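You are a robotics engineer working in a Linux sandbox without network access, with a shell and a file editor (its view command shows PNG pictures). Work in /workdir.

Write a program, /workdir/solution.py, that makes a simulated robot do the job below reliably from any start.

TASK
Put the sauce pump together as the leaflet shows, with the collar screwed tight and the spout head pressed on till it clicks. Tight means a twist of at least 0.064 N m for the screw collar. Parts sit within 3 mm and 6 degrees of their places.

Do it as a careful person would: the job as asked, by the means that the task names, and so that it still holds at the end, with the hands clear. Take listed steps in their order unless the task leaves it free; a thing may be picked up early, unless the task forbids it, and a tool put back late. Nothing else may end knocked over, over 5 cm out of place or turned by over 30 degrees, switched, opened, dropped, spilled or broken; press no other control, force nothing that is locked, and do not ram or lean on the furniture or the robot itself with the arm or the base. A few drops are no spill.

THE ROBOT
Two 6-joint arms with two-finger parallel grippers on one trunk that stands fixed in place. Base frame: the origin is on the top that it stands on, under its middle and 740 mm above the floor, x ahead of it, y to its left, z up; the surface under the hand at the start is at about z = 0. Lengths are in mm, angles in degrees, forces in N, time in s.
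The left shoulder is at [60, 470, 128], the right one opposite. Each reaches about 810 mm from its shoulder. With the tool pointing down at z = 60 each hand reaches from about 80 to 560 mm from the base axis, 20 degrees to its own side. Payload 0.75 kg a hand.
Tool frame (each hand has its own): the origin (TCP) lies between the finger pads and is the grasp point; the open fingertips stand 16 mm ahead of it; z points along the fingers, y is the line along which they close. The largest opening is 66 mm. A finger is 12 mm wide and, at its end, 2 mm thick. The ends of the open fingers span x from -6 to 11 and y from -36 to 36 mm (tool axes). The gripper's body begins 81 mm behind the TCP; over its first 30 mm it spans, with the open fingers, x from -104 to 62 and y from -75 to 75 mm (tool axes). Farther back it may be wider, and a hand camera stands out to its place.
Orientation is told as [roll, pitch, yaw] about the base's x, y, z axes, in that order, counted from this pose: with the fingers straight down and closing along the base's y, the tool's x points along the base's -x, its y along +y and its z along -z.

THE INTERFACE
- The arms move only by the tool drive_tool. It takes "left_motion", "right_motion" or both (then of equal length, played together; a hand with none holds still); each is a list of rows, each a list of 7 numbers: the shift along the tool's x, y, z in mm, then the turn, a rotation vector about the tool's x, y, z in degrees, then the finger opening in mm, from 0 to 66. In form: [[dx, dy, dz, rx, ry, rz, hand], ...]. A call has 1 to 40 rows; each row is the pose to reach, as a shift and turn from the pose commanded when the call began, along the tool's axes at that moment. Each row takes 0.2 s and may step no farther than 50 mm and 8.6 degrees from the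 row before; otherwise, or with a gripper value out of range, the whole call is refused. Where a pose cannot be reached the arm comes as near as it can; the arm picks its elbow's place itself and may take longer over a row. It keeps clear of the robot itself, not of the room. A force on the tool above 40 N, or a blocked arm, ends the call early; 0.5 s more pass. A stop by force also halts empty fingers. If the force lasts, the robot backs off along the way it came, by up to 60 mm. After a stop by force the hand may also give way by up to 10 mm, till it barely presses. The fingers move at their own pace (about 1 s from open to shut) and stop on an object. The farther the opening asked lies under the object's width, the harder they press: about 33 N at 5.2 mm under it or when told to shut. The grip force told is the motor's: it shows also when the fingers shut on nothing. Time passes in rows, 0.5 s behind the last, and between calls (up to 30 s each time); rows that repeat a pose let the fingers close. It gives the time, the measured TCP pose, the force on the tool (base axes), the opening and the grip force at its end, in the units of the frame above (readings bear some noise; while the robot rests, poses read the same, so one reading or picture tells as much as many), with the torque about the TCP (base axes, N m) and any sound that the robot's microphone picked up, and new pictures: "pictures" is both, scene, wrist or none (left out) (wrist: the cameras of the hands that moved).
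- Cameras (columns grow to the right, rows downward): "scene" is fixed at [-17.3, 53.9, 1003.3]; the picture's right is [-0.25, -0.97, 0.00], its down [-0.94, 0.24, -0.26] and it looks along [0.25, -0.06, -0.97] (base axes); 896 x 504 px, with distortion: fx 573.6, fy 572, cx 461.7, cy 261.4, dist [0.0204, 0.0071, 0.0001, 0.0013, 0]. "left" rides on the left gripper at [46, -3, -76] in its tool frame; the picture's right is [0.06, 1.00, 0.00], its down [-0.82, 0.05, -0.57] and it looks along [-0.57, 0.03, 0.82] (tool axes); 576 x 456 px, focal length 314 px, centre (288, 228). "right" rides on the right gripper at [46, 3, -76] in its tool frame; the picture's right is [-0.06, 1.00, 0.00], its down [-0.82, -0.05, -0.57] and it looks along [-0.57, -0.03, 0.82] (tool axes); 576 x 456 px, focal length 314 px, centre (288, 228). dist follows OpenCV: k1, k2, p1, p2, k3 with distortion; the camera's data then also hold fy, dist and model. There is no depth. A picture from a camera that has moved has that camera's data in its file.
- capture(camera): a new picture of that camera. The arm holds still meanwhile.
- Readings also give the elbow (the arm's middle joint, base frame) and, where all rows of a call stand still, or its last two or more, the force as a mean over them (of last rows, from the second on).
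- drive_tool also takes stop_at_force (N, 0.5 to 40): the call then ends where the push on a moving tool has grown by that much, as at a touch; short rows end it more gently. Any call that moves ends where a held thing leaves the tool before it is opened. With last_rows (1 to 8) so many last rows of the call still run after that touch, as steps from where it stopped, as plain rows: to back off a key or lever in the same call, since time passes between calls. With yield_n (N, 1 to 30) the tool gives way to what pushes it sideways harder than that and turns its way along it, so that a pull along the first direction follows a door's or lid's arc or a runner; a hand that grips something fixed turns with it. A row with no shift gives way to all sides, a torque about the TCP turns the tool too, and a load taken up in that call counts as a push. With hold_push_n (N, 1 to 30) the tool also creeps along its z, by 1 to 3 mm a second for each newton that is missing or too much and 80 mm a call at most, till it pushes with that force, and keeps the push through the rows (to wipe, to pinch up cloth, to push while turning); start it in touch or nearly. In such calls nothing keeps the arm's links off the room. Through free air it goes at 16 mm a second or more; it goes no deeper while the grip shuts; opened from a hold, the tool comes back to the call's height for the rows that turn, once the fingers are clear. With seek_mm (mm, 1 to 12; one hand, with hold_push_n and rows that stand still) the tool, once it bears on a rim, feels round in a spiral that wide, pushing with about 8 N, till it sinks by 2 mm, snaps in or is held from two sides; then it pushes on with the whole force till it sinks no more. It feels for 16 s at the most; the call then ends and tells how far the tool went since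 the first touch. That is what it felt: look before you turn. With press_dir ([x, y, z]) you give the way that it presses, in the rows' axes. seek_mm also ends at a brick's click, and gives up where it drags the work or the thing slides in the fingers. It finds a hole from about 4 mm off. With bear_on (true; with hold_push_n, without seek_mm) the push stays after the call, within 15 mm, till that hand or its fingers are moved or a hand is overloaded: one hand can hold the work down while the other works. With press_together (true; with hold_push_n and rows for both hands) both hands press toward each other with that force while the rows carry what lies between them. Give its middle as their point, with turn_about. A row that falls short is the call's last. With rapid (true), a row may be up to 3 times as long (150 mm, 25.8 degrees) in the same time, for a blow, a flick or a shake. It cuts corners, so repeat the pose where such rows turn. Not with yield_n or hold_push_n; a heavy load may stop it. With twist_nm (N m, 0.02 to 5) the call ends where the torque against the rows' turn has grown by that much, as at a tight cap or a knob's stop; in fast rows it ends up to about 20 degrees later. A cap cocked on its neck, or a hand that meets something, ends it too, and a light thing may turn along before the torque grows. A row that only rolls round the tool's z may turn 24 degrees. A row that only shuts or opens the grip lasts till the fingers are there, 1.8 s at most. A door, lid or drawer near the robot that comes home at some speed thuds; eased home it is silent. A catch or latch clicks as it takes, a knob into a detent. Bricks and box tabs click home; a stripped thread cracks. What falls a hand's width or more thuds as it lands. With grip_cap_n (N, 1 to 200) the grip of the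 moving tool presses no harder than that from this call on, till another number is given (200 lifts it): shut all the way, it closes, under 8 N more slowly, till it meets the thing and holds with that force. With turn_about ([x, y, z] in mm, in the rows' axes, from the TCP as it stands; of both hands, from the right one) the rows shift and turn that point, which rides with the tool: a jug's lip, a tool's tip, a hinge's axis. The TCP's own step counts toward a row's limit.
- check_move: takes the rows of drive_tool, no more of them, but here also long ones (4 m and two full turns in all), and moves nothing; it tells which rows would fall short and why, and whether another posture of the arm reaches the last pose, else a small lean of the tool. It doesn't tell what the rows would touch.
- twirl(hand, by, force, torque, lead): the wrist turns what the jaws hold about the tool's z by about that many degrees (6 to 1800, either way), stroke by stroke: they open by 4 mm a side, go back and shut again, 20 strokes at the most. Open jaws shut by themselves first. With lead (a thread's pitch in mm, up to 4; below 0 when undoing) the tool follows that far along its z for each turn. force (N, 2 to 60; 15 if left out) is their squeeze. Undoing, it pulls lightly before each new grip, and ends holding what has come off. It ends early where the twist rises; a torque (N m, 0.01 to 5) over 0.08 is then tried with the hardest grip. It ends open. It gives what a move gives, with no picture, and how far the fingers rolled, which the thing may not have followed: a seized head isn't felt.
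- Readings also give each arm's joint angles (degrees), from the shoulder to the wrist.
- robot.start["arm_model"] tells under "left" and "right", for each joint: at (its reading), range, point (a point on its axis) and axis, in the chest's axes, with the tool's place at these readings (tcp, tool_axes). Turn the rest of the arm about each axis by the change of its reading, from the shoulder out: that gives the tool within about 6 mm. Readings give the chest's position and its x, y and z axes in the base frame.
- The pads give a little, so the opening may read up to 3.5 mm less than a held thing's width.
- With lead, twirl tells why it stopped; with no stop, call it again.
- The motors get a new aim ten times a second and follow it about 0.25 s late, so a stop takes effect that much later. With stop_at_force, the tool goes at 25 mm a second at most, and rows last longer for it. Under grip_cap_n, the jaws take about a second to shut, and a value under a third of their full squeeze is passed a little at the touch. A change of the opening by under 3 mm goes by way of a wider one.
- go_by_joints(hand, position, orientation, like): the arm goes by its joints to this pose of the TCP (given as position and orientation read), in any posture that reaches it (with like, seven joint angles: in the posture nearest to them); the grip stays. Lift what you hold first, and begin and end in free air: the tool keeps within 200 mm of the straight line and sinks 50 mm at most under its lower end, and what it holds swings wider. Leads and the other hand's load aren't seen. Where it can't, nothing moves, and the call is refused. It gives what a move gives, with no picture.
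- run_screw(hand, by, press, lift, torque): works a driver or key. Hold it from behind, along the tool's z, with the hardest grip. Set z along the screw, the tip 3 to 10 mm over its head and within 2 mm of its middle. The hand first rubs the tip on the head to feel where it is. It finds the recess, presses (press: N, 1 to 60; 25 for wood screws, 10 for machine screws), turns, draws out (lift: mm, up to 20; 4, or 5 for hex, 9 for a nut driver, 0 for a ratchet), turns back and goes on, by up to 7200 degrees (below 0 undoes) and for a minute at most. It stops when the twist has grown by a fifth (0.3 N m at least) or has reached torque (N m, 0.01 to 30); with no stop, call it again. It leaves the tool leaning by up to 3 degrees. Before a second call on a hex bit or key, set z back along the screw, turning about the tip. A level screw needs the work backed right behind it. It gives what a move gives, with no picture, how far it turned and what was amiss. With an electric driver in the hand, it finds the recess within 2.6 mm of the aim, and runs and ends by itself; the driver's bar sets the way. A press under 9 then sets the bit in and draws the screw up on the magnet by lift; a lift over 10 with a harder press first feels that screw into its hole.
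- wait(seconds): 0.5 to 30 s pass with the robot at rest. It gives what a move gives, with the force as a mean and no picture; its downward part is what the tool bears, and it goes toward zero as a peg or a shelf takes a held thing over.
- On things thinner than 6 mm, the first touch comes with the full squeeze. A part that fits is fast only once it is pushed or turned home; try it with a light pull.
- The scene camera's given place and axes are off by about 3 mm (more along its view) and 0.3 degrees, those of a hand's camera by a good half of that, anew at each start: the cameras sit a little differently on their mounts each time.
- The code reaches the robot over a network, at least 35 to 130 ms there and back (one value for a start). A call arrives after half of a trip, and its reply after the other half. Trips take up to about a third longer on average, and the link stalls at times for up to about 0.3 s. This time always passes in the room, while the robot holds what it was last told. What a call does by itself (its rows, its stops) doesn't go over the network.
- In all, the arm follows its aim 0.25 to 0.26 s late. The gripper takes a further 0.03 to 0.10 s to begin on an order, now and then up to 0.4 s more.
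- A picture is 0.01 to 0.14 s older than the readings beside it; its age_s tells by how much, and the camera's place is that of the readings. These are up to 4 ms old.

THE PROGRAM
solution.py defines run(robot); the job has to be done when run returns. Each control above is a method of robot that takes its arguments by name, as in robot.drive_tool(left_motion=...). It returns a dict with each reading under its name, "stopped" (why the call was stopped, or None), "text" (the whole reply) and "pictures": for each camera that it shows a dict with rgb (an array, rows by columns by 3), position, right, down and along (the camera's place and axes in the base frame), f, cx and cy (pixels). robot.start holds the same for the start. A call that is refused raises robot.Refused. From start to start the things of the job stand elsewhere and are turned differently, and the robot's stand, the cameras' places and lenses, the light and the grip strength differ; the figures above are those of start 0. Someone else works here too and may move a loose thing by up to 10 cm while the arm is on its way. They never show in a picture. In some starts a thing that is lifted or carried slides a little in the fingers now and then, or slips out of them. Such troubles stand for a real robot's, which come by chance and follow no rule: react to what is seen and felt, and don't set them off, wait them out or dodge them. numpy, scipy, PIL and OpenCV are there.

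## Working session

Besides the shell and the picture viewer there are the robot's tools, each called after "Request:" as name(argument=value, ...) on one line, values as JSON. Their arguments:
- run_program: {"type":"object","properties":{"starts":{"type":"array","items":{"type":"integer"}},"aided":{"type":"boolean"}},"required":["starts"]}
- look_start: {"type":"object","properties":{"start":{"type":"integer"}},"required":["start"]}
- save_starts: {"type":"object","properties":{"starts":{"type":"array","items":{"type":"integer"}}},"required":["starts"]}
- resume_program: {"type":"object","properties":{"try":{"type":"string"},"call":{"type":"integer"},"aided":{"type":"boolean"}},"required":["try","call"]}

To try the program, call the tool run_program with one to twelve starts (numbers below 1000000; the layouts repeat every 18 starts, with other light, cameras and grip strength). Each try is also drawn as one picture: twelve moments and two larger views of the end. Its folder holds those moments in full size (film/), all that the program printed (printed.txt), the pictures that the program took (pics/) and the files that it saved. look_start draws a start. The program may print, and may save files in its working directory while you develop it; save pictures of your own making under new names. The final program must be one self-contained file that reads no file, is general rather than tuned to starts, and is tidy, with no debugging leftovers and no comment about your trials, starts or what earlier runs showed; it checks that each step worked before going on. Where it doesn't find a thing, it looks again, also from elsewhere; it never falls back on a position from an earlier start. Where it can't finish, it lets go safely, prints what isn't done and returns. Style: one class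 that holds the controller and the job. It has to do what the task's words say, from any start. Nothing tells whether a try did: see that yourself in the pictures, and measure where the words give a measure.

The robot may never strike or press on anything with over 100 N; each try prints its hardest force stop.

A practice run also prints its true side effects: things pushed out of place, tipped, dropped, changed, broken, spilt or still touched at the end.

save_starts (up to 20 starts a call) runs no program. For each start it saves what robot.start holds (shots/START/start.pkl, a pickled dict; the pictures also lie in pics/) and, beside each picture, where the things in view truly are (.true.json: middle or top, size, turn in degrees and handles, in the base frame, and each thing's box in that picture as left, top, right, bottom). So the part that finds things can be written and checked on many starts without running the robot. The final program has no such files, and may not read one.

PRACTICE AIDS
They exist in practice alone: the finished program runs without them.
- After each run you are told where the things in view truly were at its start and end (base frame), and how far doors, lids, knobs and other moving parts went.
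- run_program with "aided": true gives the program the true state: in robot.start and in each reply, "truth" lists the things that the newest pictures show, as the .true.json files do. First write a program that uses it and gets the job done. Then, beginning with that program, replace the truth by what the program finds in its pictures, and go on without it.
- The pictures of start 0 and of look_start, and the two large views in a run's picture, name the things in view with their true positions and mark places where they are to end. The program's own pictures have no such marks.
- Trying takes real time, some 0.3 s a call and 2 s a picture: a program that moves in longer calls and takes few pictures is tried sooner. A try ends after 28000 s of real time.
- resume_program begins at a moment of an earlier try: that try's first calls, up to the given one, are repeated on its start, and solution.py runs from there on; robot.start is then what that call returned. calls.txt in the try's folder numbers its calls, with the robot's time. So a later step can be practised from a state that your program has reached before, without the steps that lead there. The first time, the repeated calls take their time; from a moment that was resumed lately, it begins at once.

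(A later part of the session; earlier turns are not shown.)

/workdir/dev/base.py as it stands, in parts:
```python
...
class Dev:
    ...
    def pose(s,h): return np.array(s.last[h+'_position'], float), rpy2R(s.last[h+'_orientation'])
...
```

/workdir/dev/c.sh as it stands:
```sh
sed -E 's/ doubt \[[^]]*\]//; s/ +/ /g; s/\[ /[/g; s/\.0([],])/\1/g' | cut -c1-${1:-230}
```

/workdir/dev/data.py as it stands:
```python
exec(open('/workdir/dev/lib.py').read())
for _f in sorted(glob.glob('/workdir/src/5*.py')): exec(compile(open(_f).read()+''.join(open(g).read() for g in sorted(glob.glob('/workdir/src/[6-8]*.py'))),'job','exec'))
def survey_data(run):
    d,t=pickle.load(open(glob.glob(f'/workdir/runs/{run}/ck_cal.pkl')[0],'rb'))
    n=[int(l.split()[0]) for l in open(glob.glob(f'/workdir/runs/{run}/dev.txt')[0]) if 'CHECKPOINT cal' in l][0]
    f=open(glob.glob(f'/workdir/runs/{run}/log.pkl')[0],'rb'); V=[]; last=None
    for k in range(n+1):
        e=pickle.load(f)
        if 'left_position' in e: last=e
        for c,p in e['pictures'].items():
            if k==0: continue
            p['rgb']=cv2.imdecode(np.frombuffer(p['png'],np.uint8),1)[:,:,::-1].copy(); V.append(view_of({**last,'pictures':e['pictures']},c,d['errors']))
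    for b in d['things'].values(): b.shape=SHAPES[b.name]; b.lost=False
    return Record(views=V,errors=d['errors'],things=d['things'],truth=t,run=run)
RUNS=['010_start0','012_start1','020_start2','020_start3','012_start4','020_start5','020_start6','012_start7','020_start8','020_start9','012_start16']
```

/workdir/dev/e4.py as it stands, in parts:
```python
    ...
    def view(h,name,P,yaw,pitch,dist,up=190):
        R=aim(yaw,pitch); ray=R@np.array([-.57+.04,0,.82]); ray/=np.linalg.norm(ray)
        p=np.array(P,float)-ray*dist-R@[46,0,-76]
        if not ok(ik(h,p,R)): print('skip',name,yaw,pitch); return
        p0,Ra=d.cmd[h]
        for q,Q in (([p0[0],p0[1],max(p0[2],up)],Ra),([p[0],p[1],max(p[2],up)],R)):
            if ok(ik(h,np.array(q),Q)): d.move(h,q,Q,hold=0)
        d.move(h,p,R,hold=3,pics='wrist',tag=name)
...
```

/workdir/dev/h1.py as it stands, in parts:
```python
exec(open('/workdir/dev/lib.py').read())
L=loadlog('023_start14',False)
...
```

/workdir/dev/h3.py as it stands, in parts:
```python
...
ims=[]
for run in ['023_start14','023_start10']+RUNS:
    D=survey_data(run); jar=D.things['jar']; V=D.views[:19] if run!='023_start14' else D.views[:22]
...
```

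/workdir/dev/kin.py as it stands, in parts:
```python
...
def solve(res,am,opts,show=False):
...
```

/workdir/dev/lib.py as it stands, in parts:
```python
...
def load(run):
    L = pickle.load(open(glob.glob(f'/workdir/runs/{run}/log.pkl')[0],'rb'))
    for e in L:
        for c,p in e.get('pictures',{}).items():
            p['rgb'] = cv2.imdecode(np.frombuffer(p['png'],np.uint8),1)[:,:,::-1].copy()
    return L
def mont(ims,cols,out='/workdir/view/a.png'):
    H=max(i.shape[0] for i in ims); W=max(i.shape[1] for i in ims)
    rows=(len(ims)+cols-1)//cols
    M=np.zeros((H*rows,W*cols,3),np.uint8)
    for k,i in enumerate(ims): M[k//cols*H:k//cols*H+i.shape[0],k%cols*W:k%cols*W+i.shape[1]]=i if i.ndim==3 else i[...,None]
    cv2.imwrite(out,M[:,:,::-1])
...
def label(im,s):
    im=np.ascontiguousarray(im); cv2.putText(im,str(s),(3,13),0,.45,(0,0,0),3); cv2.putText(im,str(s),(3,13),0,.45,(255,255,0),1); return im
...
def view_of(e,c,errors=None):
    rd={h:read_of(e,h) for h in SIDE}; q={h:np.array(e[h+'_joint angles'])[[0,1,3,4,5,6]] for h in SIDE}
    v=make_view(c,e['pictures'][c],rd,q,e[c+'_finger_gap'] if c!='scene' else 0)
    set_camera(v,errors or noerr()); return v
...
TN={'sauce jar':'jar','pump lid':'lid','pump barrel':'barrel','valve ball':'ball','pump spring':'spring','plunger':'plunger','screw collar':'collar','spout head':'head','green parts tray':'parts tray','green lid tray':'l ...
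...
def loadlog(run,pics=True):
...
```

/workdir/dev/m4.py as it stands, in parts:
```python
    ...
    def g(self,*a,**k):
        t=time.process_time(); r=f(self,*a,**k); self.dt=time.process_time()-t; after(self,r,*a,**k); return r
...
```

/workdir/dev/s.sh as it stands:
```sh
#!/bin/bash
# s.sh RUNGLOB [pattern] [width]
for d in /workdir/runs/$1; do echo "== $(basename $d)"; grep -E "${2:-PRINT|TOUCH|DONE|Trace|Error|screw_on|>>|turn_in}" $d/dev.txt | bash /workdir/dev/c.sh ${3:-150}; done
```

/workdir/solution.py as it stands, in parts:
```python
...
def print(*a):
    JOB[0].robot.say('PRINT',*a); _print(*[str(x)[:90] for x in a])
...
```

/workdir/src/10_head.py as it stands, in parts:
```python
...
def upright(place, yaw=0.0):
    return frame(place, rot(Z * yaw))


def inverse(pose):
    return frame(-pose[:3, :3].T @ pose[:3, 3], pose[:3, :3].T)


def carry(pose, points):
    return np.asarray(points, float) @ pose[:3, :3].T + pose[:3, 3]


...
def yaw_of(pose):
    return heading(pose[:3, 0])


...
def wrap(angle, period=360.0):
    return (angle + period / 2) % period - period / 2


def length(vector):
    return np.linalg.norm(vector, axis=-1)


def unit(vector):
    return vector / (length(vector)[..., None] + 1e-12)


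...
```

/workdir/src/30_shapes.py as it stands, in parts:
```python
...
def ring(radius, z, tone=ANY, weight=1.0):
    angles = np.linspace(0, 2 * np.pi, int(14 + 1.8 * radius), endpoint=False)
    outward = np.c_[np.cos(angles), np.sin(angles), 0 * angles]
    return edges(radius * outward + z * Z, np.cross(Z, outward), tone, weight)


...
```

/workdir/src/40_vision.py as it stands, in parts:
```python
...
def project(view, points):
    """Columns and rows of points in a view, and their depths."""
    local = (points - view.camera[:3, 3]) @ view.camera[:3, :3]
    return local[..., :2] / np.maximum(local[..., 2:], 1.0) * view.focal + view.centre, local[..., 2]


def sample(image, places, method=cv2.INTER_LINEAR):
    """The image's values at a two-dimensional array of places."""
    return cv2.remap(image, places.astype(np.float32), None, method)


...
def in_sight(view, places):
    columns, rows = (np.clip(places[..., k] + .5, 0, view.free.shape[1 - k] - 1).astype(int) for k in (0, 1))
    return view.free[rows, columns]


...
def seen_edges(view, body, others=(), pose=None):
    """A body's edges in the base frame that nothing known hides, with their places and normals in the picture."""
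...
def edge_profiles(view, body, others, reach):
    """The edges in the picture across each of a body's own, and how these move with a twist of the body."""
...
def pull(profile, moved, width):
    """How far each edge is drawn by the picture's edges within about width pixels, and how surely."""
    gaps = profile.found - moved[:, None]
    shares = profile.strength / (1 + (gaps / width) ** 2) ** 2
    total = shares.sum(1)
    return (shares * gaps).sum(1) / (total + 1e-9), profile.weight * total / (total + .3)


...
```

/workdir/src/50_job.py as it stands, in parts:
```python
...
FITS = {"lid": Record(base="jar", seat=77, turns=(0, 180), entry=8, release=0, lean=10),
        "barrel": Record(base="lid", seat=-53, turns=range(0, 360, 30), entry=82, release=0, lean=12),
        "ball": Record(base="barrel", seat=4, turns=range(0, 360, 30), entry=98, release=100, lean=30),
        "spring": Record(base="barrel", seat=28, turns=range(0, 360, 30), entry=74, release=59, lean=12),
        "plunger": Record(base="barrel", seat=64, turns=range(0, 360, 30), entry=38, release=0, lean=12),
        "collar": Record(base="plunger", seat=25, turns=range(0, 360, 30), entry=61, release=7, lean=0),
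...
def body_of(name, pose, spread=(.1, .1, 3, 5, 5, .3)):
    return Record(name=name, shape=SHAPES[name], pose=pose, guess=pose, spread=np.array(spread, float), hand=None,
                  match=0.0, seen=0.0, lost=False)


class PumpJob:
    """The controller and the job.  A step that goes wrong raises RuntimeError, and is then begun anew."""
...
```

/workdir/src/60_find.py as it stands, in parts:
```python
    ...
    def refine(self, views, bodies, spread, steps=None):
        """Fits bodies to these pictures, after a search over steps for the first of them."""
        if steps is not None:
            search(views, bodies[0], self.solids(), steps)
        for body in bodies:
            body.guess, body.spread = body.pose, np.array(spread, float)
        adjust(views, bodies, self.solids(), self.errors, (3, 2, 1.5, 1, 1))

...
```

```bash
cd /workdir && ls -l --time-style=full-iso runs/024_*/solution.py runs/024_*/film.png runs/024_*/ck_cal.pkl | cut -c35-; cat > dev/tr.py <<'EOF'
import sys
exec(open('/workdir/dev/lib.py').read())
L=loadlog(sys.argv[1],False); a,b=int(sys.argv[2]),int(sys.argv[3]); names=sys.argv[4].split(',')
for e in L[a:b+1]:
    if e.get('truth') and e['pictures']:
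        T={TN.get(t['name']):t for t in e['truth']}; c=list(e['pictures'])[0]
        print(e['n'],c[0],e.get(c+'_finger_gap'),*[f"{n[:3]} {T[n]['centre']} z{T[n]['foot_top_z']} y{T[n]['yaw']} t{T[n]['tilt']}".replace('.0','').replace(', ',' ') for n in names if n in T])
EOF
python dev/tr.py 024_start10 215 480 spring,barrel; python dev/tr.py 024_start3 204 425 spring,barrel;  dev/s.sh '024_start3' 'sight spring|plan spring|sight_pump barrel' 130 | head -12;  dev/s.sh '024_start10' 'sight spring|plan spring' 130
```

```text
026-12-23 14:29:48.741229793 +0000 runs/024_start10/ck_cal.pkl
970-01-01 00:00:00.000000000 +0000 runs/024_start10/film.png
026-12-23 14:25:40.074548155 +0000 runs/024_start10/solution.py
026-12-23 14:30:47.278681615 +0000 runs/024_start14/ck_cal.pkl
970-01-01 00:00:00.000000000 +0000 runs/024_start14/film.png
026-12-23 14:25:41.349981057 +0000 runs/024_start14/solution.py
026-12-23 14:29:45.645942919 +0000 runs/024_start3/ck_cal.pkl
970-01-01 00:00:00.000000000 +0000 runs/024_start3/film.png
026-12-23 14:25:39.823793707 +0000 runs/024_start3/solution.py
217 l 47.0 spr [128 -20 18] z[0 36] y-128 t0 bar [246 109 75] z[24 126] y99 t0
219 l 47.0 spr [128 -20 18] z[0 36] y-128 t0 bar [246 109 75] z[24 126] y99 t0
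224 l 47.0 spr [128 -20 18] z[0 36] y-128 t0 bar [246 109 75] z[24 126] y99 t0
227 l 23.3 spr [127 -20 47] z[29 65] y-128 t0 bar [246 109 75] z[24 126] y99 t0
231 l 23.3 spr [255 85 168] z[150 186] y-61 t1 bar [246 109 75] z[24 126] y99 t0
233 l 23.3 spr [245 109 159] z[141 177] y-60 t0 bar [246 109 75] z[24 126] y99 t0
244 l 23.2 spr [245 110 155] z[135 174] y-63 t5 bar [245 110 75] z[24 126] y98 t0
257 l 23.2 spr [244 112 154] z[135 174] y-64 t5 bar [245 110 75] z[24 126] y98 t0
270 l 23.0 spr [244 110 155] z[135 174] y-64 t6 bar [245 110 75] z[24 126] y98 t0
284 l 23.0 spr [242 112 156] z[137 175] y-65 t5 bar [245 110 75] z[24 126] y98 t0
297 l 23.0 spr [245 111 156] z[136 175] y-64 t5 bar [245 110 75] z[24 126] y98 t0
310 l 23.0 spr [243 110 155] z[135 174] y-65 t5 bar [245 110 75] z[24 126] y98 t0
323 l 23.0 spr [244 113 155] z[135 174] y-65 t5 bar [245 110 75] z[24 126] y98 t0
334 l 23.0 spr [242 113 155] z[136 174] y-65 t6 bar [245 110 75] z[24 126] y98 t0
344 l 23.0 spr [246 110 155] z[136 174] y-65 t6 bar [245 110 75] z[24 126] y98 t0
357 l 23.0 spr [242 111 155] z[136 174] y-65 t5 bar [245 110 75] z[24 126] y98 t0
371 l 23.0 spr [246 112 156] z[137 175] y-65 t5 bar [245 110 75] z[24 126] y98 t0
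385 l 23.0 spr [244 110 154] z[135 174] y-65 t6 bar [245 110 75] z[24 126] y98 t0
399 l 23.0 spr [244 113 155] z[135 174] y-65 t6 bar [245 110 75] z[24 126] y98 t0
405 l 22.9 spr [131 -19 29] z[10 49] y-133 t6 bar [245 110 75] z[24 126] y98 t0
413 l 37.9 spr [132 -19 18] z[0 36] y-133 t0 bar [245 110 75] z[24 126] y98 t0
415 l 46.9 spr [132 -19 18] z[0 36] y-133 t0 bar [245 110 75] z[24 126] y98 t0
417 l 46.9 spr [132 -19 18] z[0 36] y-133 t0 bar [245 110 75] z[24 126] y98 t0
422 l 46.9 spr [132 -19 18] z[0 36] y-133 t0 bar [245 110 75] z[24 126] y98 t0
425 l 22.9 spr [132 -20 47] z[29 65] y-133 t0 bar [245 110 75] z[24 126] y98 t0
428 l 22.9 spr [253 87 167] z[149 185] y-66 t0 bar [245 110 75] z[24 126] y98 t0
430 l 22.9 spr [244 110 161] z[143 180] y-66 t0 bar [245 110 75] z[24 126] y98 t0
442 l 22.9 spr [245 110 154] z[136 172] y-66 t0 bar [245 110 75] z[24 126] y98 t0
455 l 22.9 spr [243 111 155] z[136 173] y-66 t0 bar [245 110 75] z[24 126] y98 t0
480 l 65.9 spr [244 109 70] z[52 88] y-67 t0 bar [245 110 75] z[24 126] y98 t0
206 l 46.5 spr [280 -61 22] z[4 40] y167 t0 bar [183 88 75] z[24 126] y166 t0
209 l 46.5 spr [280 -61 22] z[4 40] y167 t0 bar [183 88 75] z[24 126] y166 t0
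212 l 46.5 spr [280 -61 22] z[4 40] y167 t0 bar [183 88 75] z[24 126] y166 t0
215 l 23.8 spr [278 -62 48] z[30 66] y168 t0 bar [183 88 75] z[24 126] y166 t0
219 l 23.8 spr [185 63 170] z[152 188] y155 t0 bar [183 88 75] z[24 126] y166 t0
221 l 23.8 spr [184 90 163] z[145 181] y155 t0 bar [183 88 75] z[24 126] y166 t0
239 l 23.4 spr [185 90 158] z[139 177] y157 t3 bar [182 90 75] z[24 126] y167 t0
256 l 23.4 spr [182 94 160] z[141 179] y158 t3 bar [182 90 75] z[24 126] y167 t0
273 l 23.1 spr [183 92 161] z[143 180] y160 t3 bar [182 90 75] z[24 126] y167 t0
288 l 23.1 spr [182 93 159] z[140 178] y161 t4 bar [182 90 75] z[24 126] y167 t0
302 l 23.1 spr [184 91 158] z[139 177] y161 t4 bar [182 90 75] z[24 126] y167 t0
318 l 23.1 spr [182 90 156] z[137 175] y161 t4 bar [182 90 75] z[24 126] y167 t0
337 l 23.1 spr [183 94 158] z[140 177] y162 t4 bar [183 90 75] z[24 126] y167 t0
352 l 23.1 spr [180 95 157] z[138 176] y162 t4 bar [183 90 75] z[24 126] y167 t0
370 l 23.1 spr [184 91 158] z[139 177] y162 t5 bar [183 90 75] z[24 126] y167 t0
385 l 23.1 spr [181 93 158] z[139 177] y162 t4 bar [183 90 75] z[24 126] y167 t0
400 l 23.1 spr [184 93 158] z[139 177] y162 t4 bar [183 90 75] z[24 126] y167 t0
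425 l 66.1 spr [182 90 70] z[52 88] y170 t0 bar [182 91 75] z[24 126] y167 t0
== 024_start3
164 sight_pump barrel by [0.2 0. 0. 0.1 -0. 1. ] m0.68 s74 at [181.8 88. 25.6] yaw-73 tilt0.1 barrel:[183, 88, 75] z[24, 126] yaw1
183 sight_pump barrel by [-0.1 -0.1 -0. 0. -0.5 0.4] m0.57 s67 at [181.9 86.4 25.9] yaw-73 tilt0.1 barrel:[183, 88, 75] z[24, 126]
185 sight_pump barrel by [0.1 -0.1 0. 0.1 -0.2 0.1] m0.60 s165 at [182.1 86.3 25.9] yaw-73 tilt0.2 barrel:[183, 88, 75] z[24, 126]
203 sight_pump barrel by [-0.1 -0.1 -0. -0.1 0.7 0.1] m0.69 s96 at [181.7 87.1 26. ] yaw-73 tilt0.3 barrel:[183, 88, 75] z[24, 126
203 plan spring left 2.4 22 [67. 44. 59. -0. 67. -11.] [181. 87. 113.] t0.8
206 sight spring by [-0. 0. -0. 0.3 -0.7 -1.6] m0.52 s96 at [278.9 -62.5 2.4] yaw-0 tilt0.0 spring:[280, -61, 22] z[4, 40] yaw167.
209 sight spring by [-0. 0. -0. 0.3 -0.5 -1.9] m0.47 s96 at [279.2 -63. 2.1] yaw-0 tilt0.0 spring:[280, -61, 22] z[4, 40] yaw167.0
212 sight spring by [0. 0. 0. 0.2 -0. -1.4] m0.44 s96 at [279.4 -63. 2.6] yaw-0 tilt0.0 spring:[280, -61, 22] z[4, 40] yaw167.0 ti
219 sight_pump barrel by [0.4 0.1 0. -0.2 0.9 0.2] m0.68 s56 at [181.6 89. 26.5] yaw-73 tilt0.3 barrel:[183, 88, 75] z[24, 126] ya
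221 sight_pump barrel by [-0.2 0. -0. -0.1 -0. -0.1] m0.65 s145 at [181.6 89.2 26.4] yaw-73 tilt0.2 barrel:[183, 88, 75] z[24, 126
239 sight_pump barrel by [-0.5 0. -0. 0.1 -0.2 -0.2] m0.64 s89 at [181.5 89.8 25.8] yaw-73 tilt0.3 barrel:[182, 90, 75] z[24, 126]
== 024_start10
178 plan spring none t0.5
178 plan spring right 2.1 22 [31. 26. 91. -3. 62. -29.] [130. -20. 0.] t0.8
181 sight spring by [-0. 0. 0. -23.7 24.5 -0. ] m0.03 s75 at [427.7 -228.1 -0. ] yaw-0 tilt0.0 spring:[478, -310, 18] z[0, 36] yaw
193 plan spring none t0.6
193 plan spring right 2.0 22 [22. 26. 91. -3. 62. 23.] [130. -20. 0.] t0.9
195 sight spring by [0. 0. -0. 0.2 -0.3 -0.5] m0.52 s95 at [479.3 -311.2 -0.5] yaw-0 tilt0.0 spring:[478, -310, 18] z[0, 36] yaw-1
197 sight spring by [-0. 0. 0. 0.2 -0. -1.6] m0.49 s95 at [479.5 -311.2 -1.6] yaw-0 tilt0.0 spring:[478, -310, 18] z[0, 36] yaw-15
200 sight spring by [-0. -0. -0. -0.5 0. 0.8] m0.51 s95 at [479. -311.2 0.8] yaw-0 tilt0.0 spring:[478, -310, 18] z[0, 36] yaw-158
214 sight spring by [-0. -0. -0. -0.6 -0.8 0.3] m0.52 s94 at [129.9 -20.4 0.3] yaw30 tilt0.0 spring:[128, -20, 18] z[0, 36] yaw-12
214 plan spring left 0.7 22 [82. 34. 77. 3. 68. -53.] [247. 109. 114.] t0.2
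217 sight spring by [0. 0. -0. -1.6 0.1 -1. ] m0.45 s93 at [128.3 -20.4 -1. ] yaw30 tilt0.0 spring:[128, -20, 18] z[0, 36] yaw-128
219 sight spring by [0. -0. 0. 0.1 0.1 1.4] m0.48 s95 at [128.4 -20.3 1.4] yaw30 tilt0.0 spring:[128, -20, 18] z[0, 36] yaw-128.0 
224 sight spring by [0. 0. 0. -0.1 -0.2 1.6] m0.51 s95 at [128.3 -20.5 1.6] yaw30 tilt0.0 spring:[128, -20, 18] z[0, 36] yaw-128.0
413 sight spring by [-0. 0. 0. 2.3 1.8 -1.2] m0.45 s94 at [133.1 -20.3 -1.2] yaw30 tilt0.0 spring:[132, -19, 18] z[0, 36] yaw-133.
413 plan spring left 0.7 22 [81. 34. 77. 3. 68. -53.] [245. 110. 114.] t0.3
415 sight spring by [0. -0. -0. -0.2 0.2 0.7] m0.48 s94 at [132.9 -20. 0.7] yaw30 tilt0.0 spring:[132, -19, 18] z[0, 36] yaw-133.0
417 sight spring by [0. 0. 0. -0.4 -0. 1.1] m0.47 s95 at [132.5 -20.1 1.1] yaw30 tilt0.0 spring:[132, -19, 18] z[0, 36] yaw-133.0 
422 sight spring by [0. 0. -0. 0.2 -0.1 1.7] m0.49 s95 at [132.7 -20.2 1.7] yaw30 tilt0.0 spring:[132, -19, 18] z[0, 36] yaw-133.0
```

```bash
cd /workdir && ls -l --time-style=full-iso runs/024_start3/ck_* | cut -c45-; cat > dev/sp.py <<'EOF'
# collects close views of the spring
exec(open('/workdir/dev/data.py').read())
out=[]
for run in sorted(os.path.basename(d) for d in glob.glob('/workdir/runs/02[034]_*')):
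    if not os.path.exists(f'/workdir/runs/{run}/ck_cal.pkl'): continue
    d,t=pickle.load(open(f'/workdir/runs/{run}/ck_cal.pkl','rb')); err=d['errors']
    at={}
    for l in open(f'/workdir/runs/{run}/dev.txt'):
        w=l.split()
        if w[1:3]==['sight','spring']: at[int(w[0])]=np.array(l.split(' at [')[1].split(']')[0].split(),float)
    for e in loadlog(run,False):
        T={TN.get(t['name']):t for t in e.get('truth') or []}
        if 'spring' in T and e['pictures'] and 'left_position' in e:
            c=list(e['pictures'])[0]
            if c=='scene': continue
            t=T['spring']; held=e[c+'_finger_gap']<25 and length(np.array(e[c+'_position'])-t['centre'])<45
            if held or e['n'] in at and length(at[e['n']][:2]-t['centre'][:2])<8 and t['tilt']<2:
                p=e['pictures'][c]; p['rgb']=cv2.imdecode(np.frombuffer(p['png'],np.uint8),1)[:,:,::-1].copy()
                v=view_of(e,c,err); out.append(Record(run=run,n=e['n'],view=v,truth=t,held=held,at=at.get(e['n']),errors=err,T=T))
pickle.dump(out,open('/tmp/sp.pkl','wb'))
print(len(out),sum(o.held for o in out))
last=None
for o in out:
    if o.held and o.truth['tilt']<7:
        s='%s rel %.0f gap %.1f tilt %d'%(o.run,wrap(o.truth['yaw']-yaw_of(o.view.tools[o.view.name]),180),o.view.gap,o.truth['tilt'])
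        if s!=last: print(s,end='; ')
        last=s
EOF
OMP_NUM_THREADS=1 python dev/sp.py
```

```text
4:38:44.162534559 +0000 runs/024_start3/ck_ball.pkl
4:36:23.203713000 +0000 runs/024_start3/ck_barrel.pkl
4:29:45.645942919 +0000 runs/024_start3/ck_cal.pkl
5:01:47.694141311 +0000 runs/024_start3/ck_collar.pkl
5:04:19.016851653 +0000 runs/024_start3/ck_head.pkl
4:32:37.931952721 +0000 runs/024_start3/ck_lid.pkl
4:52:32.408027627 +0000 runs/024_start3/ck_plunger.pkl
4:48:53.563679302 +0000 runs/024_start3/ck_spring.pkl
128 80
020_start2 rel -33 gap 23.2 tilt 0; 020_start2 rel -32 gap 23.2 tilt 1; 020_start2 rel -33 gap 23.2 tilt 1; 020_start5 rel -90 gap 23.9 tilt 1; 020_start5 rel -89 gap 23.9 tilt 0; 020_start5 rel 30 gap 23.4 tilt 0; 020_start5 rel 29 gap 23.4 tilt 2; 020_start5 rel 30 gap 23.4 tilt 1; 020_start6 rel -60 gap 23.6 tilt 0; 020_start6 rel -65 gap 23.2 tilt 1; 020_start8 rel -72 gap 22.9 tilt 1; 020_start9 rel -32 gap 23.1 tilt 0; 020_start9 rel -31 gap 23.1 tilt 0; 020_start9 rel -31 gap 23.1 tilt 1; 023_start14 rel 1 gap 23.2 tilt 1; 023_start14 rel -14 gap 23.9 tilt 0; 023_start14 rel -15 gap 23.9 tilt 0; 023_start14 rel -13 gap 23.9 tilt 6; 024_start10 rel 22 gap 23.8 tilt 1; 024_start10 rel 22 gap 23.8 tilt 0; 024_start10 rel 6 gap 23.3 tilt 0; 024_start10 rel 6 gap 23.3 tilt 1; 024_start10 rel 7 gap 23.3 tilt 0; 024_start10 rel 4 gap 23.2 tilt 5; 024_start10 rel 3 gap 23.2 tilt 5; 024_start10 rel 3 gap 23.0 tilt 6; 024_start10 rel 2 gap 23.0 tilt 5; 024_start10 rel 3 gap 23.0 tilt 5; 024_start10 rel 2 gap 23.0 tilt 5; 024_start10 rel 2 gap 23.0 tilt 6; 024_start10 rel 2 gap 23.0 tilt 5; 024_start10 rel 2 gap 23.0 tilt 6; 024_start10 rel 2 gap 22.9 tilt 6; 024_start10 rel 1 gap 22.9 tilt 0; 024_start14 rel -29 gap 23.6 tilt 0; 024_start14 rel 30 gap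 23.6 tilt 0; 024_start14 rel 30 gap 23.6 tilt 1; 024_start3 rel 63 gap 23.8 tilt 0; 024_start3 rel 65 gap 23.4 tilt 3; 024_start3 rel 66 gap 23.4 tilt 3; 024_start3 rel 68 gap 23.1 tilt 3; 024_start3 rel 69 gap 23.1 tilt 4; 024_start3 rel 70 gap 23.1 tilt 4; 024_start3 rel 70 gap 23.1 tilt 5; 024_start3 rel 70 gap 23.1 tilt 4; 
```

```bash
cd /workdir && for s in 14 10; do ls -l --time-style=full-iso runs/024_start$s/ck_* | sort -k7 | awk '{print substr($7,1,8), $9}' | sed 's#runs/.*/ck_##' | tr '\n' ' '; echo; done; cat > dev/tm.py <<'EOF'
exec(open('/workdir/dev/lib.py').read())
import collections
L=loadlog(sys.argv[1],False); t=0; C=collections.defaultdict(lambda:[0,0,0])
for e in L[1:]:
    if 'time_s' not in e: continue
    m=e['kw'].get('left_motion') or e['kw'].get('right_motion') or []
    k=e['call'] if not m else 'pic' if e['pictures'] else 'rows1' if len(m)==1 else 'rows2-3' if len(m)<4 else 'rows8-9' if len(m) in(8,9) else 'other'
    dt=e['time_s']-t; t=e['time_s']; C[k][0]+=1; C[k][1]+=dt; C[k][2]+=.2*len(m)+.5
for k,v in C.items(): print(k,np.round(v))
EOF
python dev/tm.py 024_start14; nproc; uptime; (nohup bash -c 'for i in $(seq 1 40); do top -b -n1 | sed -n 7,11p; sleep 20; done' > /tmp/top.txt 2>&1 &) ; dev/s.sh 024_start3 'collar' 160 | sed -n 4,16p
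```

```text
14:30:47 cal.pkl 14:32:55 lid.pkl 14:36:45 barrel.pkl 14:38:51 ball.pkl 14:43:05 spring.pkl 14:46:56 plunger.pkl 14:53:33 collar.pkl 14:57:42 head.pkl 
14:29:48 cal.pkl 14:32:15 lid.pkl 14:35:41 barrel.pkl 14:37:15 ball.pkl 14:51:29 spring.pkl 14:54:36 plunger.pkl 15:01:14 collar.pkl 15:04:42 head.pkl 
other [101. 404. 337.]
pic [104.  85.  73.]
rows8-9 [106. 244. 225.]
rows1 [34. 43. 24.]
rows2-3 [160. 166. 145.]
twirl [ 2. 79.  1.]
go_by_joints [1. 1. 0.]
2
 15:09:57 up  7:47,  0 users,  load average: 0.10, 0.10, 0.09
502 plan collar right 7.9 22 [58. -0. 135. 1. 44. -19.] [180. -90. 4.] t1.4
505 sight collar by [-0. -0. 0. 0.4 0.2 1.4] m0.61 s109 at [203.3 -244.5 0.4] yaw-0 tilt0.0 collar:[205, -244, 9] z[0, 17] yaw-140.0 tilt0
507 sight collar by [-0. 0. 0. 0.2 0.4 1.6] m0.53 s111 at [203.5 -244.1 0.6] yaw-0 tilt0.0 collar:[205, -244, 9] z[0, 17] yaw-140.0 tilt0
514 sight collar by [-0. 0. 0. 0.1 0.1 1.1] m0.44 s111 at [203.7 -244. 0.1] yaw-0 tilt0.0 collar:[205, -244, 9] z[0, 17] yaw-140.0 tilt0
517 check_hold collar by [-0. 0.7 0. 0.5 -0.1 -0.9] m0.57 s92 at [202.9 -242.6 34.1] yaw0 tilt0.5 in [4.7 -0.1 19.1] collar:[204, -242, 41] z[33, 50] yaw-140.0 
520 check_hold collar by [-0.6 0.1 0. 0.1 0.1 0.1] m0.52 s92 at [180.1 -90.1 17.1] yaw30 tilt0.8 in [4.8 -0. 19.1] collar:[182, -89, 25] z[16, 33] yaw-110.0 til
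525 lower collar from 14.0 to -0.7 off [-0.5 0.9] F[-1.7 -4.4 16. ] gap40.9
529 sight collar by [-0. -0. 0. -0. -0.3 1.6] m0.55 s110 at [179.5 -89.4 4.6] yaw30 tilt0.0 collar:[181, -89, 13] z[4, 21] yaw-110.0 tilt0
529 plan collar left 2.4 22 [78. 55. 40. -2. 87. -59.] [181. 90. 121.] t0.2
532 sight collar by [-0. 0. -0. -0.6 0. 2. ] m0.61 s110 at [179. -89.3 5. ] yaw30 tilt0.0 collar:[181, -89, 13] z[4, 21] yaw-110.0 tilt0
536 sight collar by [0. 0. 0. -0.3 0.3 2.1] m0.57 s111 at [178.7 -89. 5.1] yaw30 tilt0.0 collar:[181, -89, 13] z[4, 21] yaw-110.0 tilt0
543 sight collar by [-0. -0. -0. 0.5 -0.5 -0.2] m0.04 s111 at [179.2 -89.5 2.8] yaw30 tilt0.0 collar:[112, -115, 13] z[4, 21] yaw-122.0 tilt0
543 PRINT Setback: the collar wasn't where it had been.
```

```bash
cd /workdir && cat > dev/pk.py <<'EOF'
# collects the views down the barrel
exec(open('/workdir/dev/data.py').read())
out=[]
for run in sorted(os.path.basename(d) for d in glob.glob('/workdir/runs/'+sys.argv[1])):
    fs=sorted(glob.glob(f'/workdir/runs/{run}/ov/*peek*'))
    if not fs: continue
    L=loadlog(run,False); lines=open(f'/workdir/runs/{run}/dev.txt').read().split('\n')
    d,t=pickle.load(open(f'/workdir/runs/{run}/ck_barrel.pkl','rb'))
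    for f in fs:
        n=int(os.path.basename(f)[:4]); e=L[n]; c=list(e['pictures'])[0]; p=e['pictures'][c]; p['rgb']=cv2.imdecode(np.frombuffer(p['png'],np.uint8),1)[:,:,::-1].copy()
        v=view_of(e,c,d['errors']); l=[l for l in lines if l.startswith(f'{n} ') and 'sight_pump barrel' in l]
        if not l: continue
        at=np.array(l[0].split(' at [')[1].split(']')[0].split(),float); T={TN.get(t['name']):t for t in e.get('truth') or []}
        out.append(Record(run=run,n=n,view=v,barrel=upright(at),T=T))
old=pickle.load(open('/tmp/pk.pkl','rb')) if os.path.exists('/tmp/pk.pkl') else []
pickle.dump([o for o in old if o.run not in {x.run for x in out}]+out,open('/tmp/pk.pkl','wb'))
ims=[]
for o in out:
    c=project(o.view,carry(o.barrel,60*Z))[0].astype(int); im=cv2.warpAffine(o.view.rgb,np.array([[1.,0,50-c[0]],[0,1,50-c[1]]]),(100,100))
    ims.append(label(cv2.resize(im[::-1,::-1],None,fx=float(sys.argv[2]),fy=float(sys.argv[2]),interpolation=cv2.INTER_CUBIC),f"{o.run[9:]} {o.n} "+''.join(k[0] for k in('ball','spring') if k in o.T and o.T[k]['centre'][2]>25)))
mont(ims,int(sys.argv[3]))
EOF
OMP_NUM_THREADS=1 python dev/pk.py '02[34]*' 2.2 6
```

```text
(no output)
```

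View /workdir/view/a.png

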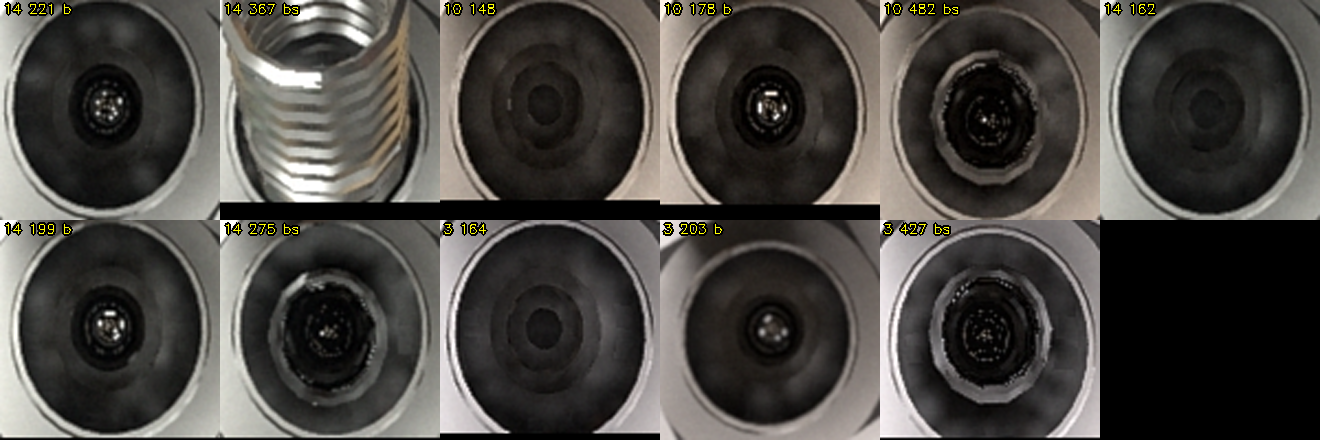

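```bash
cd /workdir && cat > dev/pk2.py <<'EOF'
exec(open('/workdir/dev/data.py').read())
def shades(view, pose, height, *radii):
    points = np.multiply.outer(radii, ring(8, 0)[:, :3] / 8) + height * Z
    return sample(view.rgb, project(view, carry(pose, points))[0]).mean(2)
for o in pickle.load(open('/tmp/pk.pkl','rb')):
    f=lambda *a: shades(o.view,o.barrel,*a)
    print(o.run[4:],o.n,''.join(k[0] for k in('ball','spring') if k in o.T and o.T[k]['centre'][2]>25).ljust(2),'wall %.0f flange %.0f glint %.0f ring %.0f core %.0f'%(np.median(f(100,12)),np.median(f(86.4,20)),np.percentile(f(16,1,2,3,4,5),92),np.median(f(63,9,10,11,12,13).max(0)),np.median(f(63,5,6,7))))
EOF
export OMP_NUM_THREADS=1; python dev/pk2.py; cat > dev/bias.py <<'EOF'
exec(open('/workdir/dev/data.py').read())
if not os.path.exists('/tmp/sights.pkl'):
  out=[]
  for run in sorted(os.path.basename(d) for d in glob.glob('/workdir/runs/02[034]_*')):
    if not os.path.exists(f'/workdir/runs/{run}/ck_cal.pkl'): continue
    err=pickle.load(open(f'/workdir/runs/{run}/ck_cal.pkl','rb'))[0]['errors']; L=loadlog(run,False)
    for l in open(f'/workdir/runs/{run}/dev.txt'):
        w=l.split()
        if w[1:2]==['sight'] and float(l.split('] m')[1].split()[0])>.35:
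            e=L[int(w[0])]; c=list(e['pictures'])[0]; T={TN.get(t['name']):t for t in e.get('truth') or []}
            if w[2] not in T or T[w[2]]['tilt']>2: continue
            at=np.array(l.split(' at [')[1].split(']')[0].split(),float); yaw=float(l.split(' yaw')[1].split()[0])
            out.append(Record(run=run,n=e['n'],e={k:v for k,v in e.items() if k not in('truth','text','kw')},c=c,err=err,name=w[2],pose=upright([*at[:2],round(T[w[2]]['foot_top_z'][0])],yaw)))
  pickle.dump(out,open('/tmp/sights.pkl','wb'))
S=pickle.load(open('/tmp/sights.pkl','rb'))
def vw(o):
    p=o.e['pictures'][o.c]; p['rgb']=cv2.imdecode(np.frombuffer(p['png'],np.uint8),1)[:,:,::-1].copy(); v=view_of(o.e,o.c,o.err); del p['rgb']; return v
if __name__=='__main__':
  j=PumpJob.__new__(PumpJob); j.things={}; j.fixtures={}; import collections; R=collections.defaultdict(list)
  for o in S:
    j.errors=o.err; v=vw(o); b=body_of(o.name,o.pose); j.refine([v],[b],(.1,.1,3,3,3,4)); R[o.name,o.run+o.c[0]].append(b.pose[2,3]-o.pose[2,3])
  for n in FITS: print(n,*['%s:%.1f'%(k[1][9:],np.median(v)) for k,v in R.items() if k[0]==n],'| mean %.1f'%np.mean([np.median(v) for k,v in R.items() if k[0]==n]))
EOF
python dev/bias.py
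```

```text
start14 221 b  wall 31 flange 97 glint 96 ring 44 core 10
start14 367 bs wall 109 flange 104 glint 135 ring 132 core 106
start10 148    wall 30 flange 88 glint 31 ring 45 core 27
start10 178 b  wall 35 flange 96 glint 121 ring 43 core 8
start10 482 bs wall 43 flange 114 glint 39 ring 78 core 7
start14 162    wall 28 flange 88 glint 31 ring 42 core 24
start14 199 b  wall 36 flange 107 glint 124 ring 51 core 12
start14 275 bs wall 53 flange 97 glint 63 ring 84 core 10
start3 164    wall 35 flange 119 glint 44 ring 48 core 32
start3 203 b  wall 29 flange 133 glint 103 ring 40 core 14
start3 427 bs wall 50 flange 141 glint 43 ring 104 core 13
lid 2l:0.3 3l:0.3 5l:0.0 6l:0.3 8l:0.2 9l:0.2 10l:-3.4 14l:1.3 10l:0.9 14l:0.5 3l:0.4 | mean 0.1
barrel 2r:0.6 2l:3.1 3l:0.9 5r:1.7 5l:2.1 6r:1.4 6l:2.7 8r:0.7 8l:1.8 9r:1.1 10l:-3.3 14l:2.2 10l:1.8 14l:2.2 3l:1.5 | mean 1.4
ball 2r:-3.3 3r:-2.3 5r:-7.3 5l:-0.5 6r:-1.3 6l:1.2 8l:-5.5 9r:-3.9 14l:-1.0 10l:0.3 14l:-1.5 3r:-1.4 | mean -2.2
spring 5r:1.5 5l:1.1 6l:-2.9 8l:-2.1 9r:0.4 14r:0.0 14l:1.5 10r:-2.4 10l:0.0 14r:-2.0 14l:1.0 3l:1.2 | mean -0.2
plunger 2r:1.1 2l:3.0 5l:1.5 6l:4.2 8r:1.9 8l:1.8 9r:0.4 14r:3.6 14l:2.4 10r:2.0 10l:2.0 14r:2.0 14l:2.8 3r:2.3 3l:2.0 | mean 2.2
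collar 2r:-0.0 2l:2.6 5r:0.9 5l:1.1 6l:0.5 9r:-0.8 9l:1.9 10r:0.3 10l:1.8 14r:0.8 14l:1.7 3r:1.0 3l:1.6 | mean 1.0
head 2r:-0.1 2l:2.8 5l:2.0 6l:2.3 10r:0.8 10l:2.1 14r:1.1 14l:2.1 3l:1.7 | mean 1.6
```

```bash
cd /workdir && cat > dev/bias2.py <<'EOF'
exec(open('/workdir/dev/bias.py').read().split("if __name__")[0])
j=PumpJob.__new__(PumpJob); j.things={}; j.fixtures={}; import collections
for name in sys.argv[1].split(','):
  R=collections.defaultdict(list); zs=[]; ms=[]
  for o in S:
    if o.name!=name or o.run=='023_start10': continue
    j.errors=o.err; v=vw(o); b=body_of(o.name,o.pose); j.refine([v],[b],(.1,.1,3,3,3,.05)); ms.append(b.match)
    rows,pl,nr=seen_edges(v,b); rows=rows[in_sight(v,pl)&(rows[:,9]>0)&(rows[:,10]==0)]
    p=edge_profiles(v,b,(),4); g,w=pull(p,np.zeros(len(rows)),1.0); g,w=(lambda a,b:(g+a,b))(*pull(p,g,1.0))
    loc=carry(inverse(b.pose),rows[:,:3]); r=length(loc[:,:2]); vert=abs(rows[:,5])>.9
    out=np.c_[unit(loc[:,:2]),0*r]@b.pose[:3,:3].T; per=(p.slopes[:,3:]*out).sum(1); perz=p.slopes[:,5]
    for k in range(len(r)): R['rod %.1f'%r[k] if vert[k] else 'ring %.1f z%.1f'%(r[k],loc[k,2])].append((g[k],w[k]/rows[k,9],per[k],perz[k]))
    b=body_of(o.name,o.pose); v=vw(o); j.refine([v],[b],(.1,.1,3,3,3,4)); zs.append(b.pose[2,3]-o.pose[2,3])
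  print(name,'z bias %.2f sd %.2f match %.3f'%(np.mean(zs),np.std(zs),np.mean(ms)))
  for k,v in R.items():
    v=np.array(v)
    if len(v)>200:
        W=v[:,1]; A=v[:,2:]; s=np.linalg.solve(A.T@(A*W[:,None])+1e-3*np.eye(2),A.T@(W*v[:,0]))
        print('  ',k,'n',len(v),'found %.2f'%W.mean(),'dr only %.2f'%((W*v[:,0]*v[:,2]).sum()/(W*v[:,2]**2).sum()),'dr,dz',s.round(2))
EOF
export OMP_NUM_THREADS=1; python dev/bias2.py barrel,plunger,collar,head,spring
```

```text
barrel z bias 1.61 sd 0.75 match 0.539
   ring 14.1 z102.3 n 1794 found 0.72 dr only 0.27 dr,dz [0.26 0.08]
   ring 24.0 z86.4 n 1130 found 0.73 dr only 0.07 dr,dz [0.06 0.15]
   ring 23.9 z86.4 n 1124 found 0.73 dr only 0.06 dr,dz [0.05 0.09]
   ring 23.9 z82.4 n 520 found 0.67 dr only -0.18 dr,dz [-0.06  1.32]
   ring 24.0 z82.4 n 531 found 0.66 dr only -0.18 dr,dz [-0.12  0.51]
   ring 15.9 z0.0 n 427 found 0.44 dr only -0.20 dr,dz [-0.17  0.21]
   rod 15.4 n 552 found 0.57 dr only 0.18 dr,dz [ 0.18 -7.44]
   ring 15.9 z-0.0 n 266 found 0.45 dr only -0.21 dr,dz [-0.09  0.94]
   rod 15.9 n 442 found 0.47 dr only 0.12 dr,dz [ 0.12 22.58]
plunger z bias 2.22 sd 1.00 match 0.554
   ring 12.7 z13.8 n 1564 found 0.75 dr only 0.18 dr,dz [0.18 0.02]
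   ring 12.7 z0.0 n 477 found 0.67 dr only -0.27 dr,dz [-0.23  0.38]
   ring 12.7 z-0.0 n 425 found 0.66 dr only -0.29 dr,dz [-0.24  0.51]
   ring 4.9 z86.0 n 1166 found 0.62 dr only -0.08 dr,dz [-0.11  0.42]
   rod 12.7 n 530 found 0.76 dr only 0.05 dr,dz [ 0.04 41.09]
   rod 5.8 n 2968 found 0.66 dr only 0.15 dr,dz [0.15 5.39]
collar z bias 0.98 sd 0.83 match 0.572
   ring 21.2 z16.5 n 2600 found 0.70 dr only 0.03 dr,dz [0.02 0.05]
   ring 21.2 z1.0 n 940 found 0.67 dr only 0.09 dr,dz [0.1  0.16]
   ring 7.4 z16.5 n 1350 found 0.71 dr only 0.09 dr,dz [0.08 0.29]
   rod 21.2 n 552 found 0.71 dr only 0.17 dr,dz [0.17 1.8 ]
head z bias 1.54 sd 0.88 match 0.563
   ring 14.4 z33.0 n 1170 found 0.62 dr only -0.18 dr,dz [-0.29  0.99]
   ring 16.8 z30.3 n 621 found 0.69 dr only 0.16 dr,dz [0.14 0.17]
   ring 16.9 z30.3 n 699 found 0.68 dr only 0.17 dr,dz [0.16 0.15]
   ring 16.9 z18.3 n 304 found 0.64 dr only 0.01 dr,dz [-0.19 -1.39]
   ring 16.8 z18.3 n 241 found 0.63 dr only 0.01 dr,dz [-0.17 -1.18]
   rod 16.8 n 240 found 0.75 dr only -0.08 dr,dz [-0.08 -3.32]
spring z bias -0.41 sd 2.29 match 0.464
   ring 12.3 z34.5 n 1548 found 0.69 dr only -0.02 dr,dz [-0.03  0.09]
   ring 9.6 z34.5 n 1333 found 0.66 dr only 0.14 dr,dz [ 0.14 -0.18]
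   ring 12.3 z1.0 n 747 found 0.63 dr only -0.00 dr,dz [-0.03 -0.16]
   ring 12.3 z12.0 n 747 found 0.63 dr only 0.03 dr,dz [0.11 0.43]
   ring 12.3 z23.0 n 747 found 0.58 dr only 0.01 dr,dz [-0.01 -0.09]
   rod 12.3 n 1118 found 0.61 dr only -0.05 dr,dz [-0.05 47.73]
```

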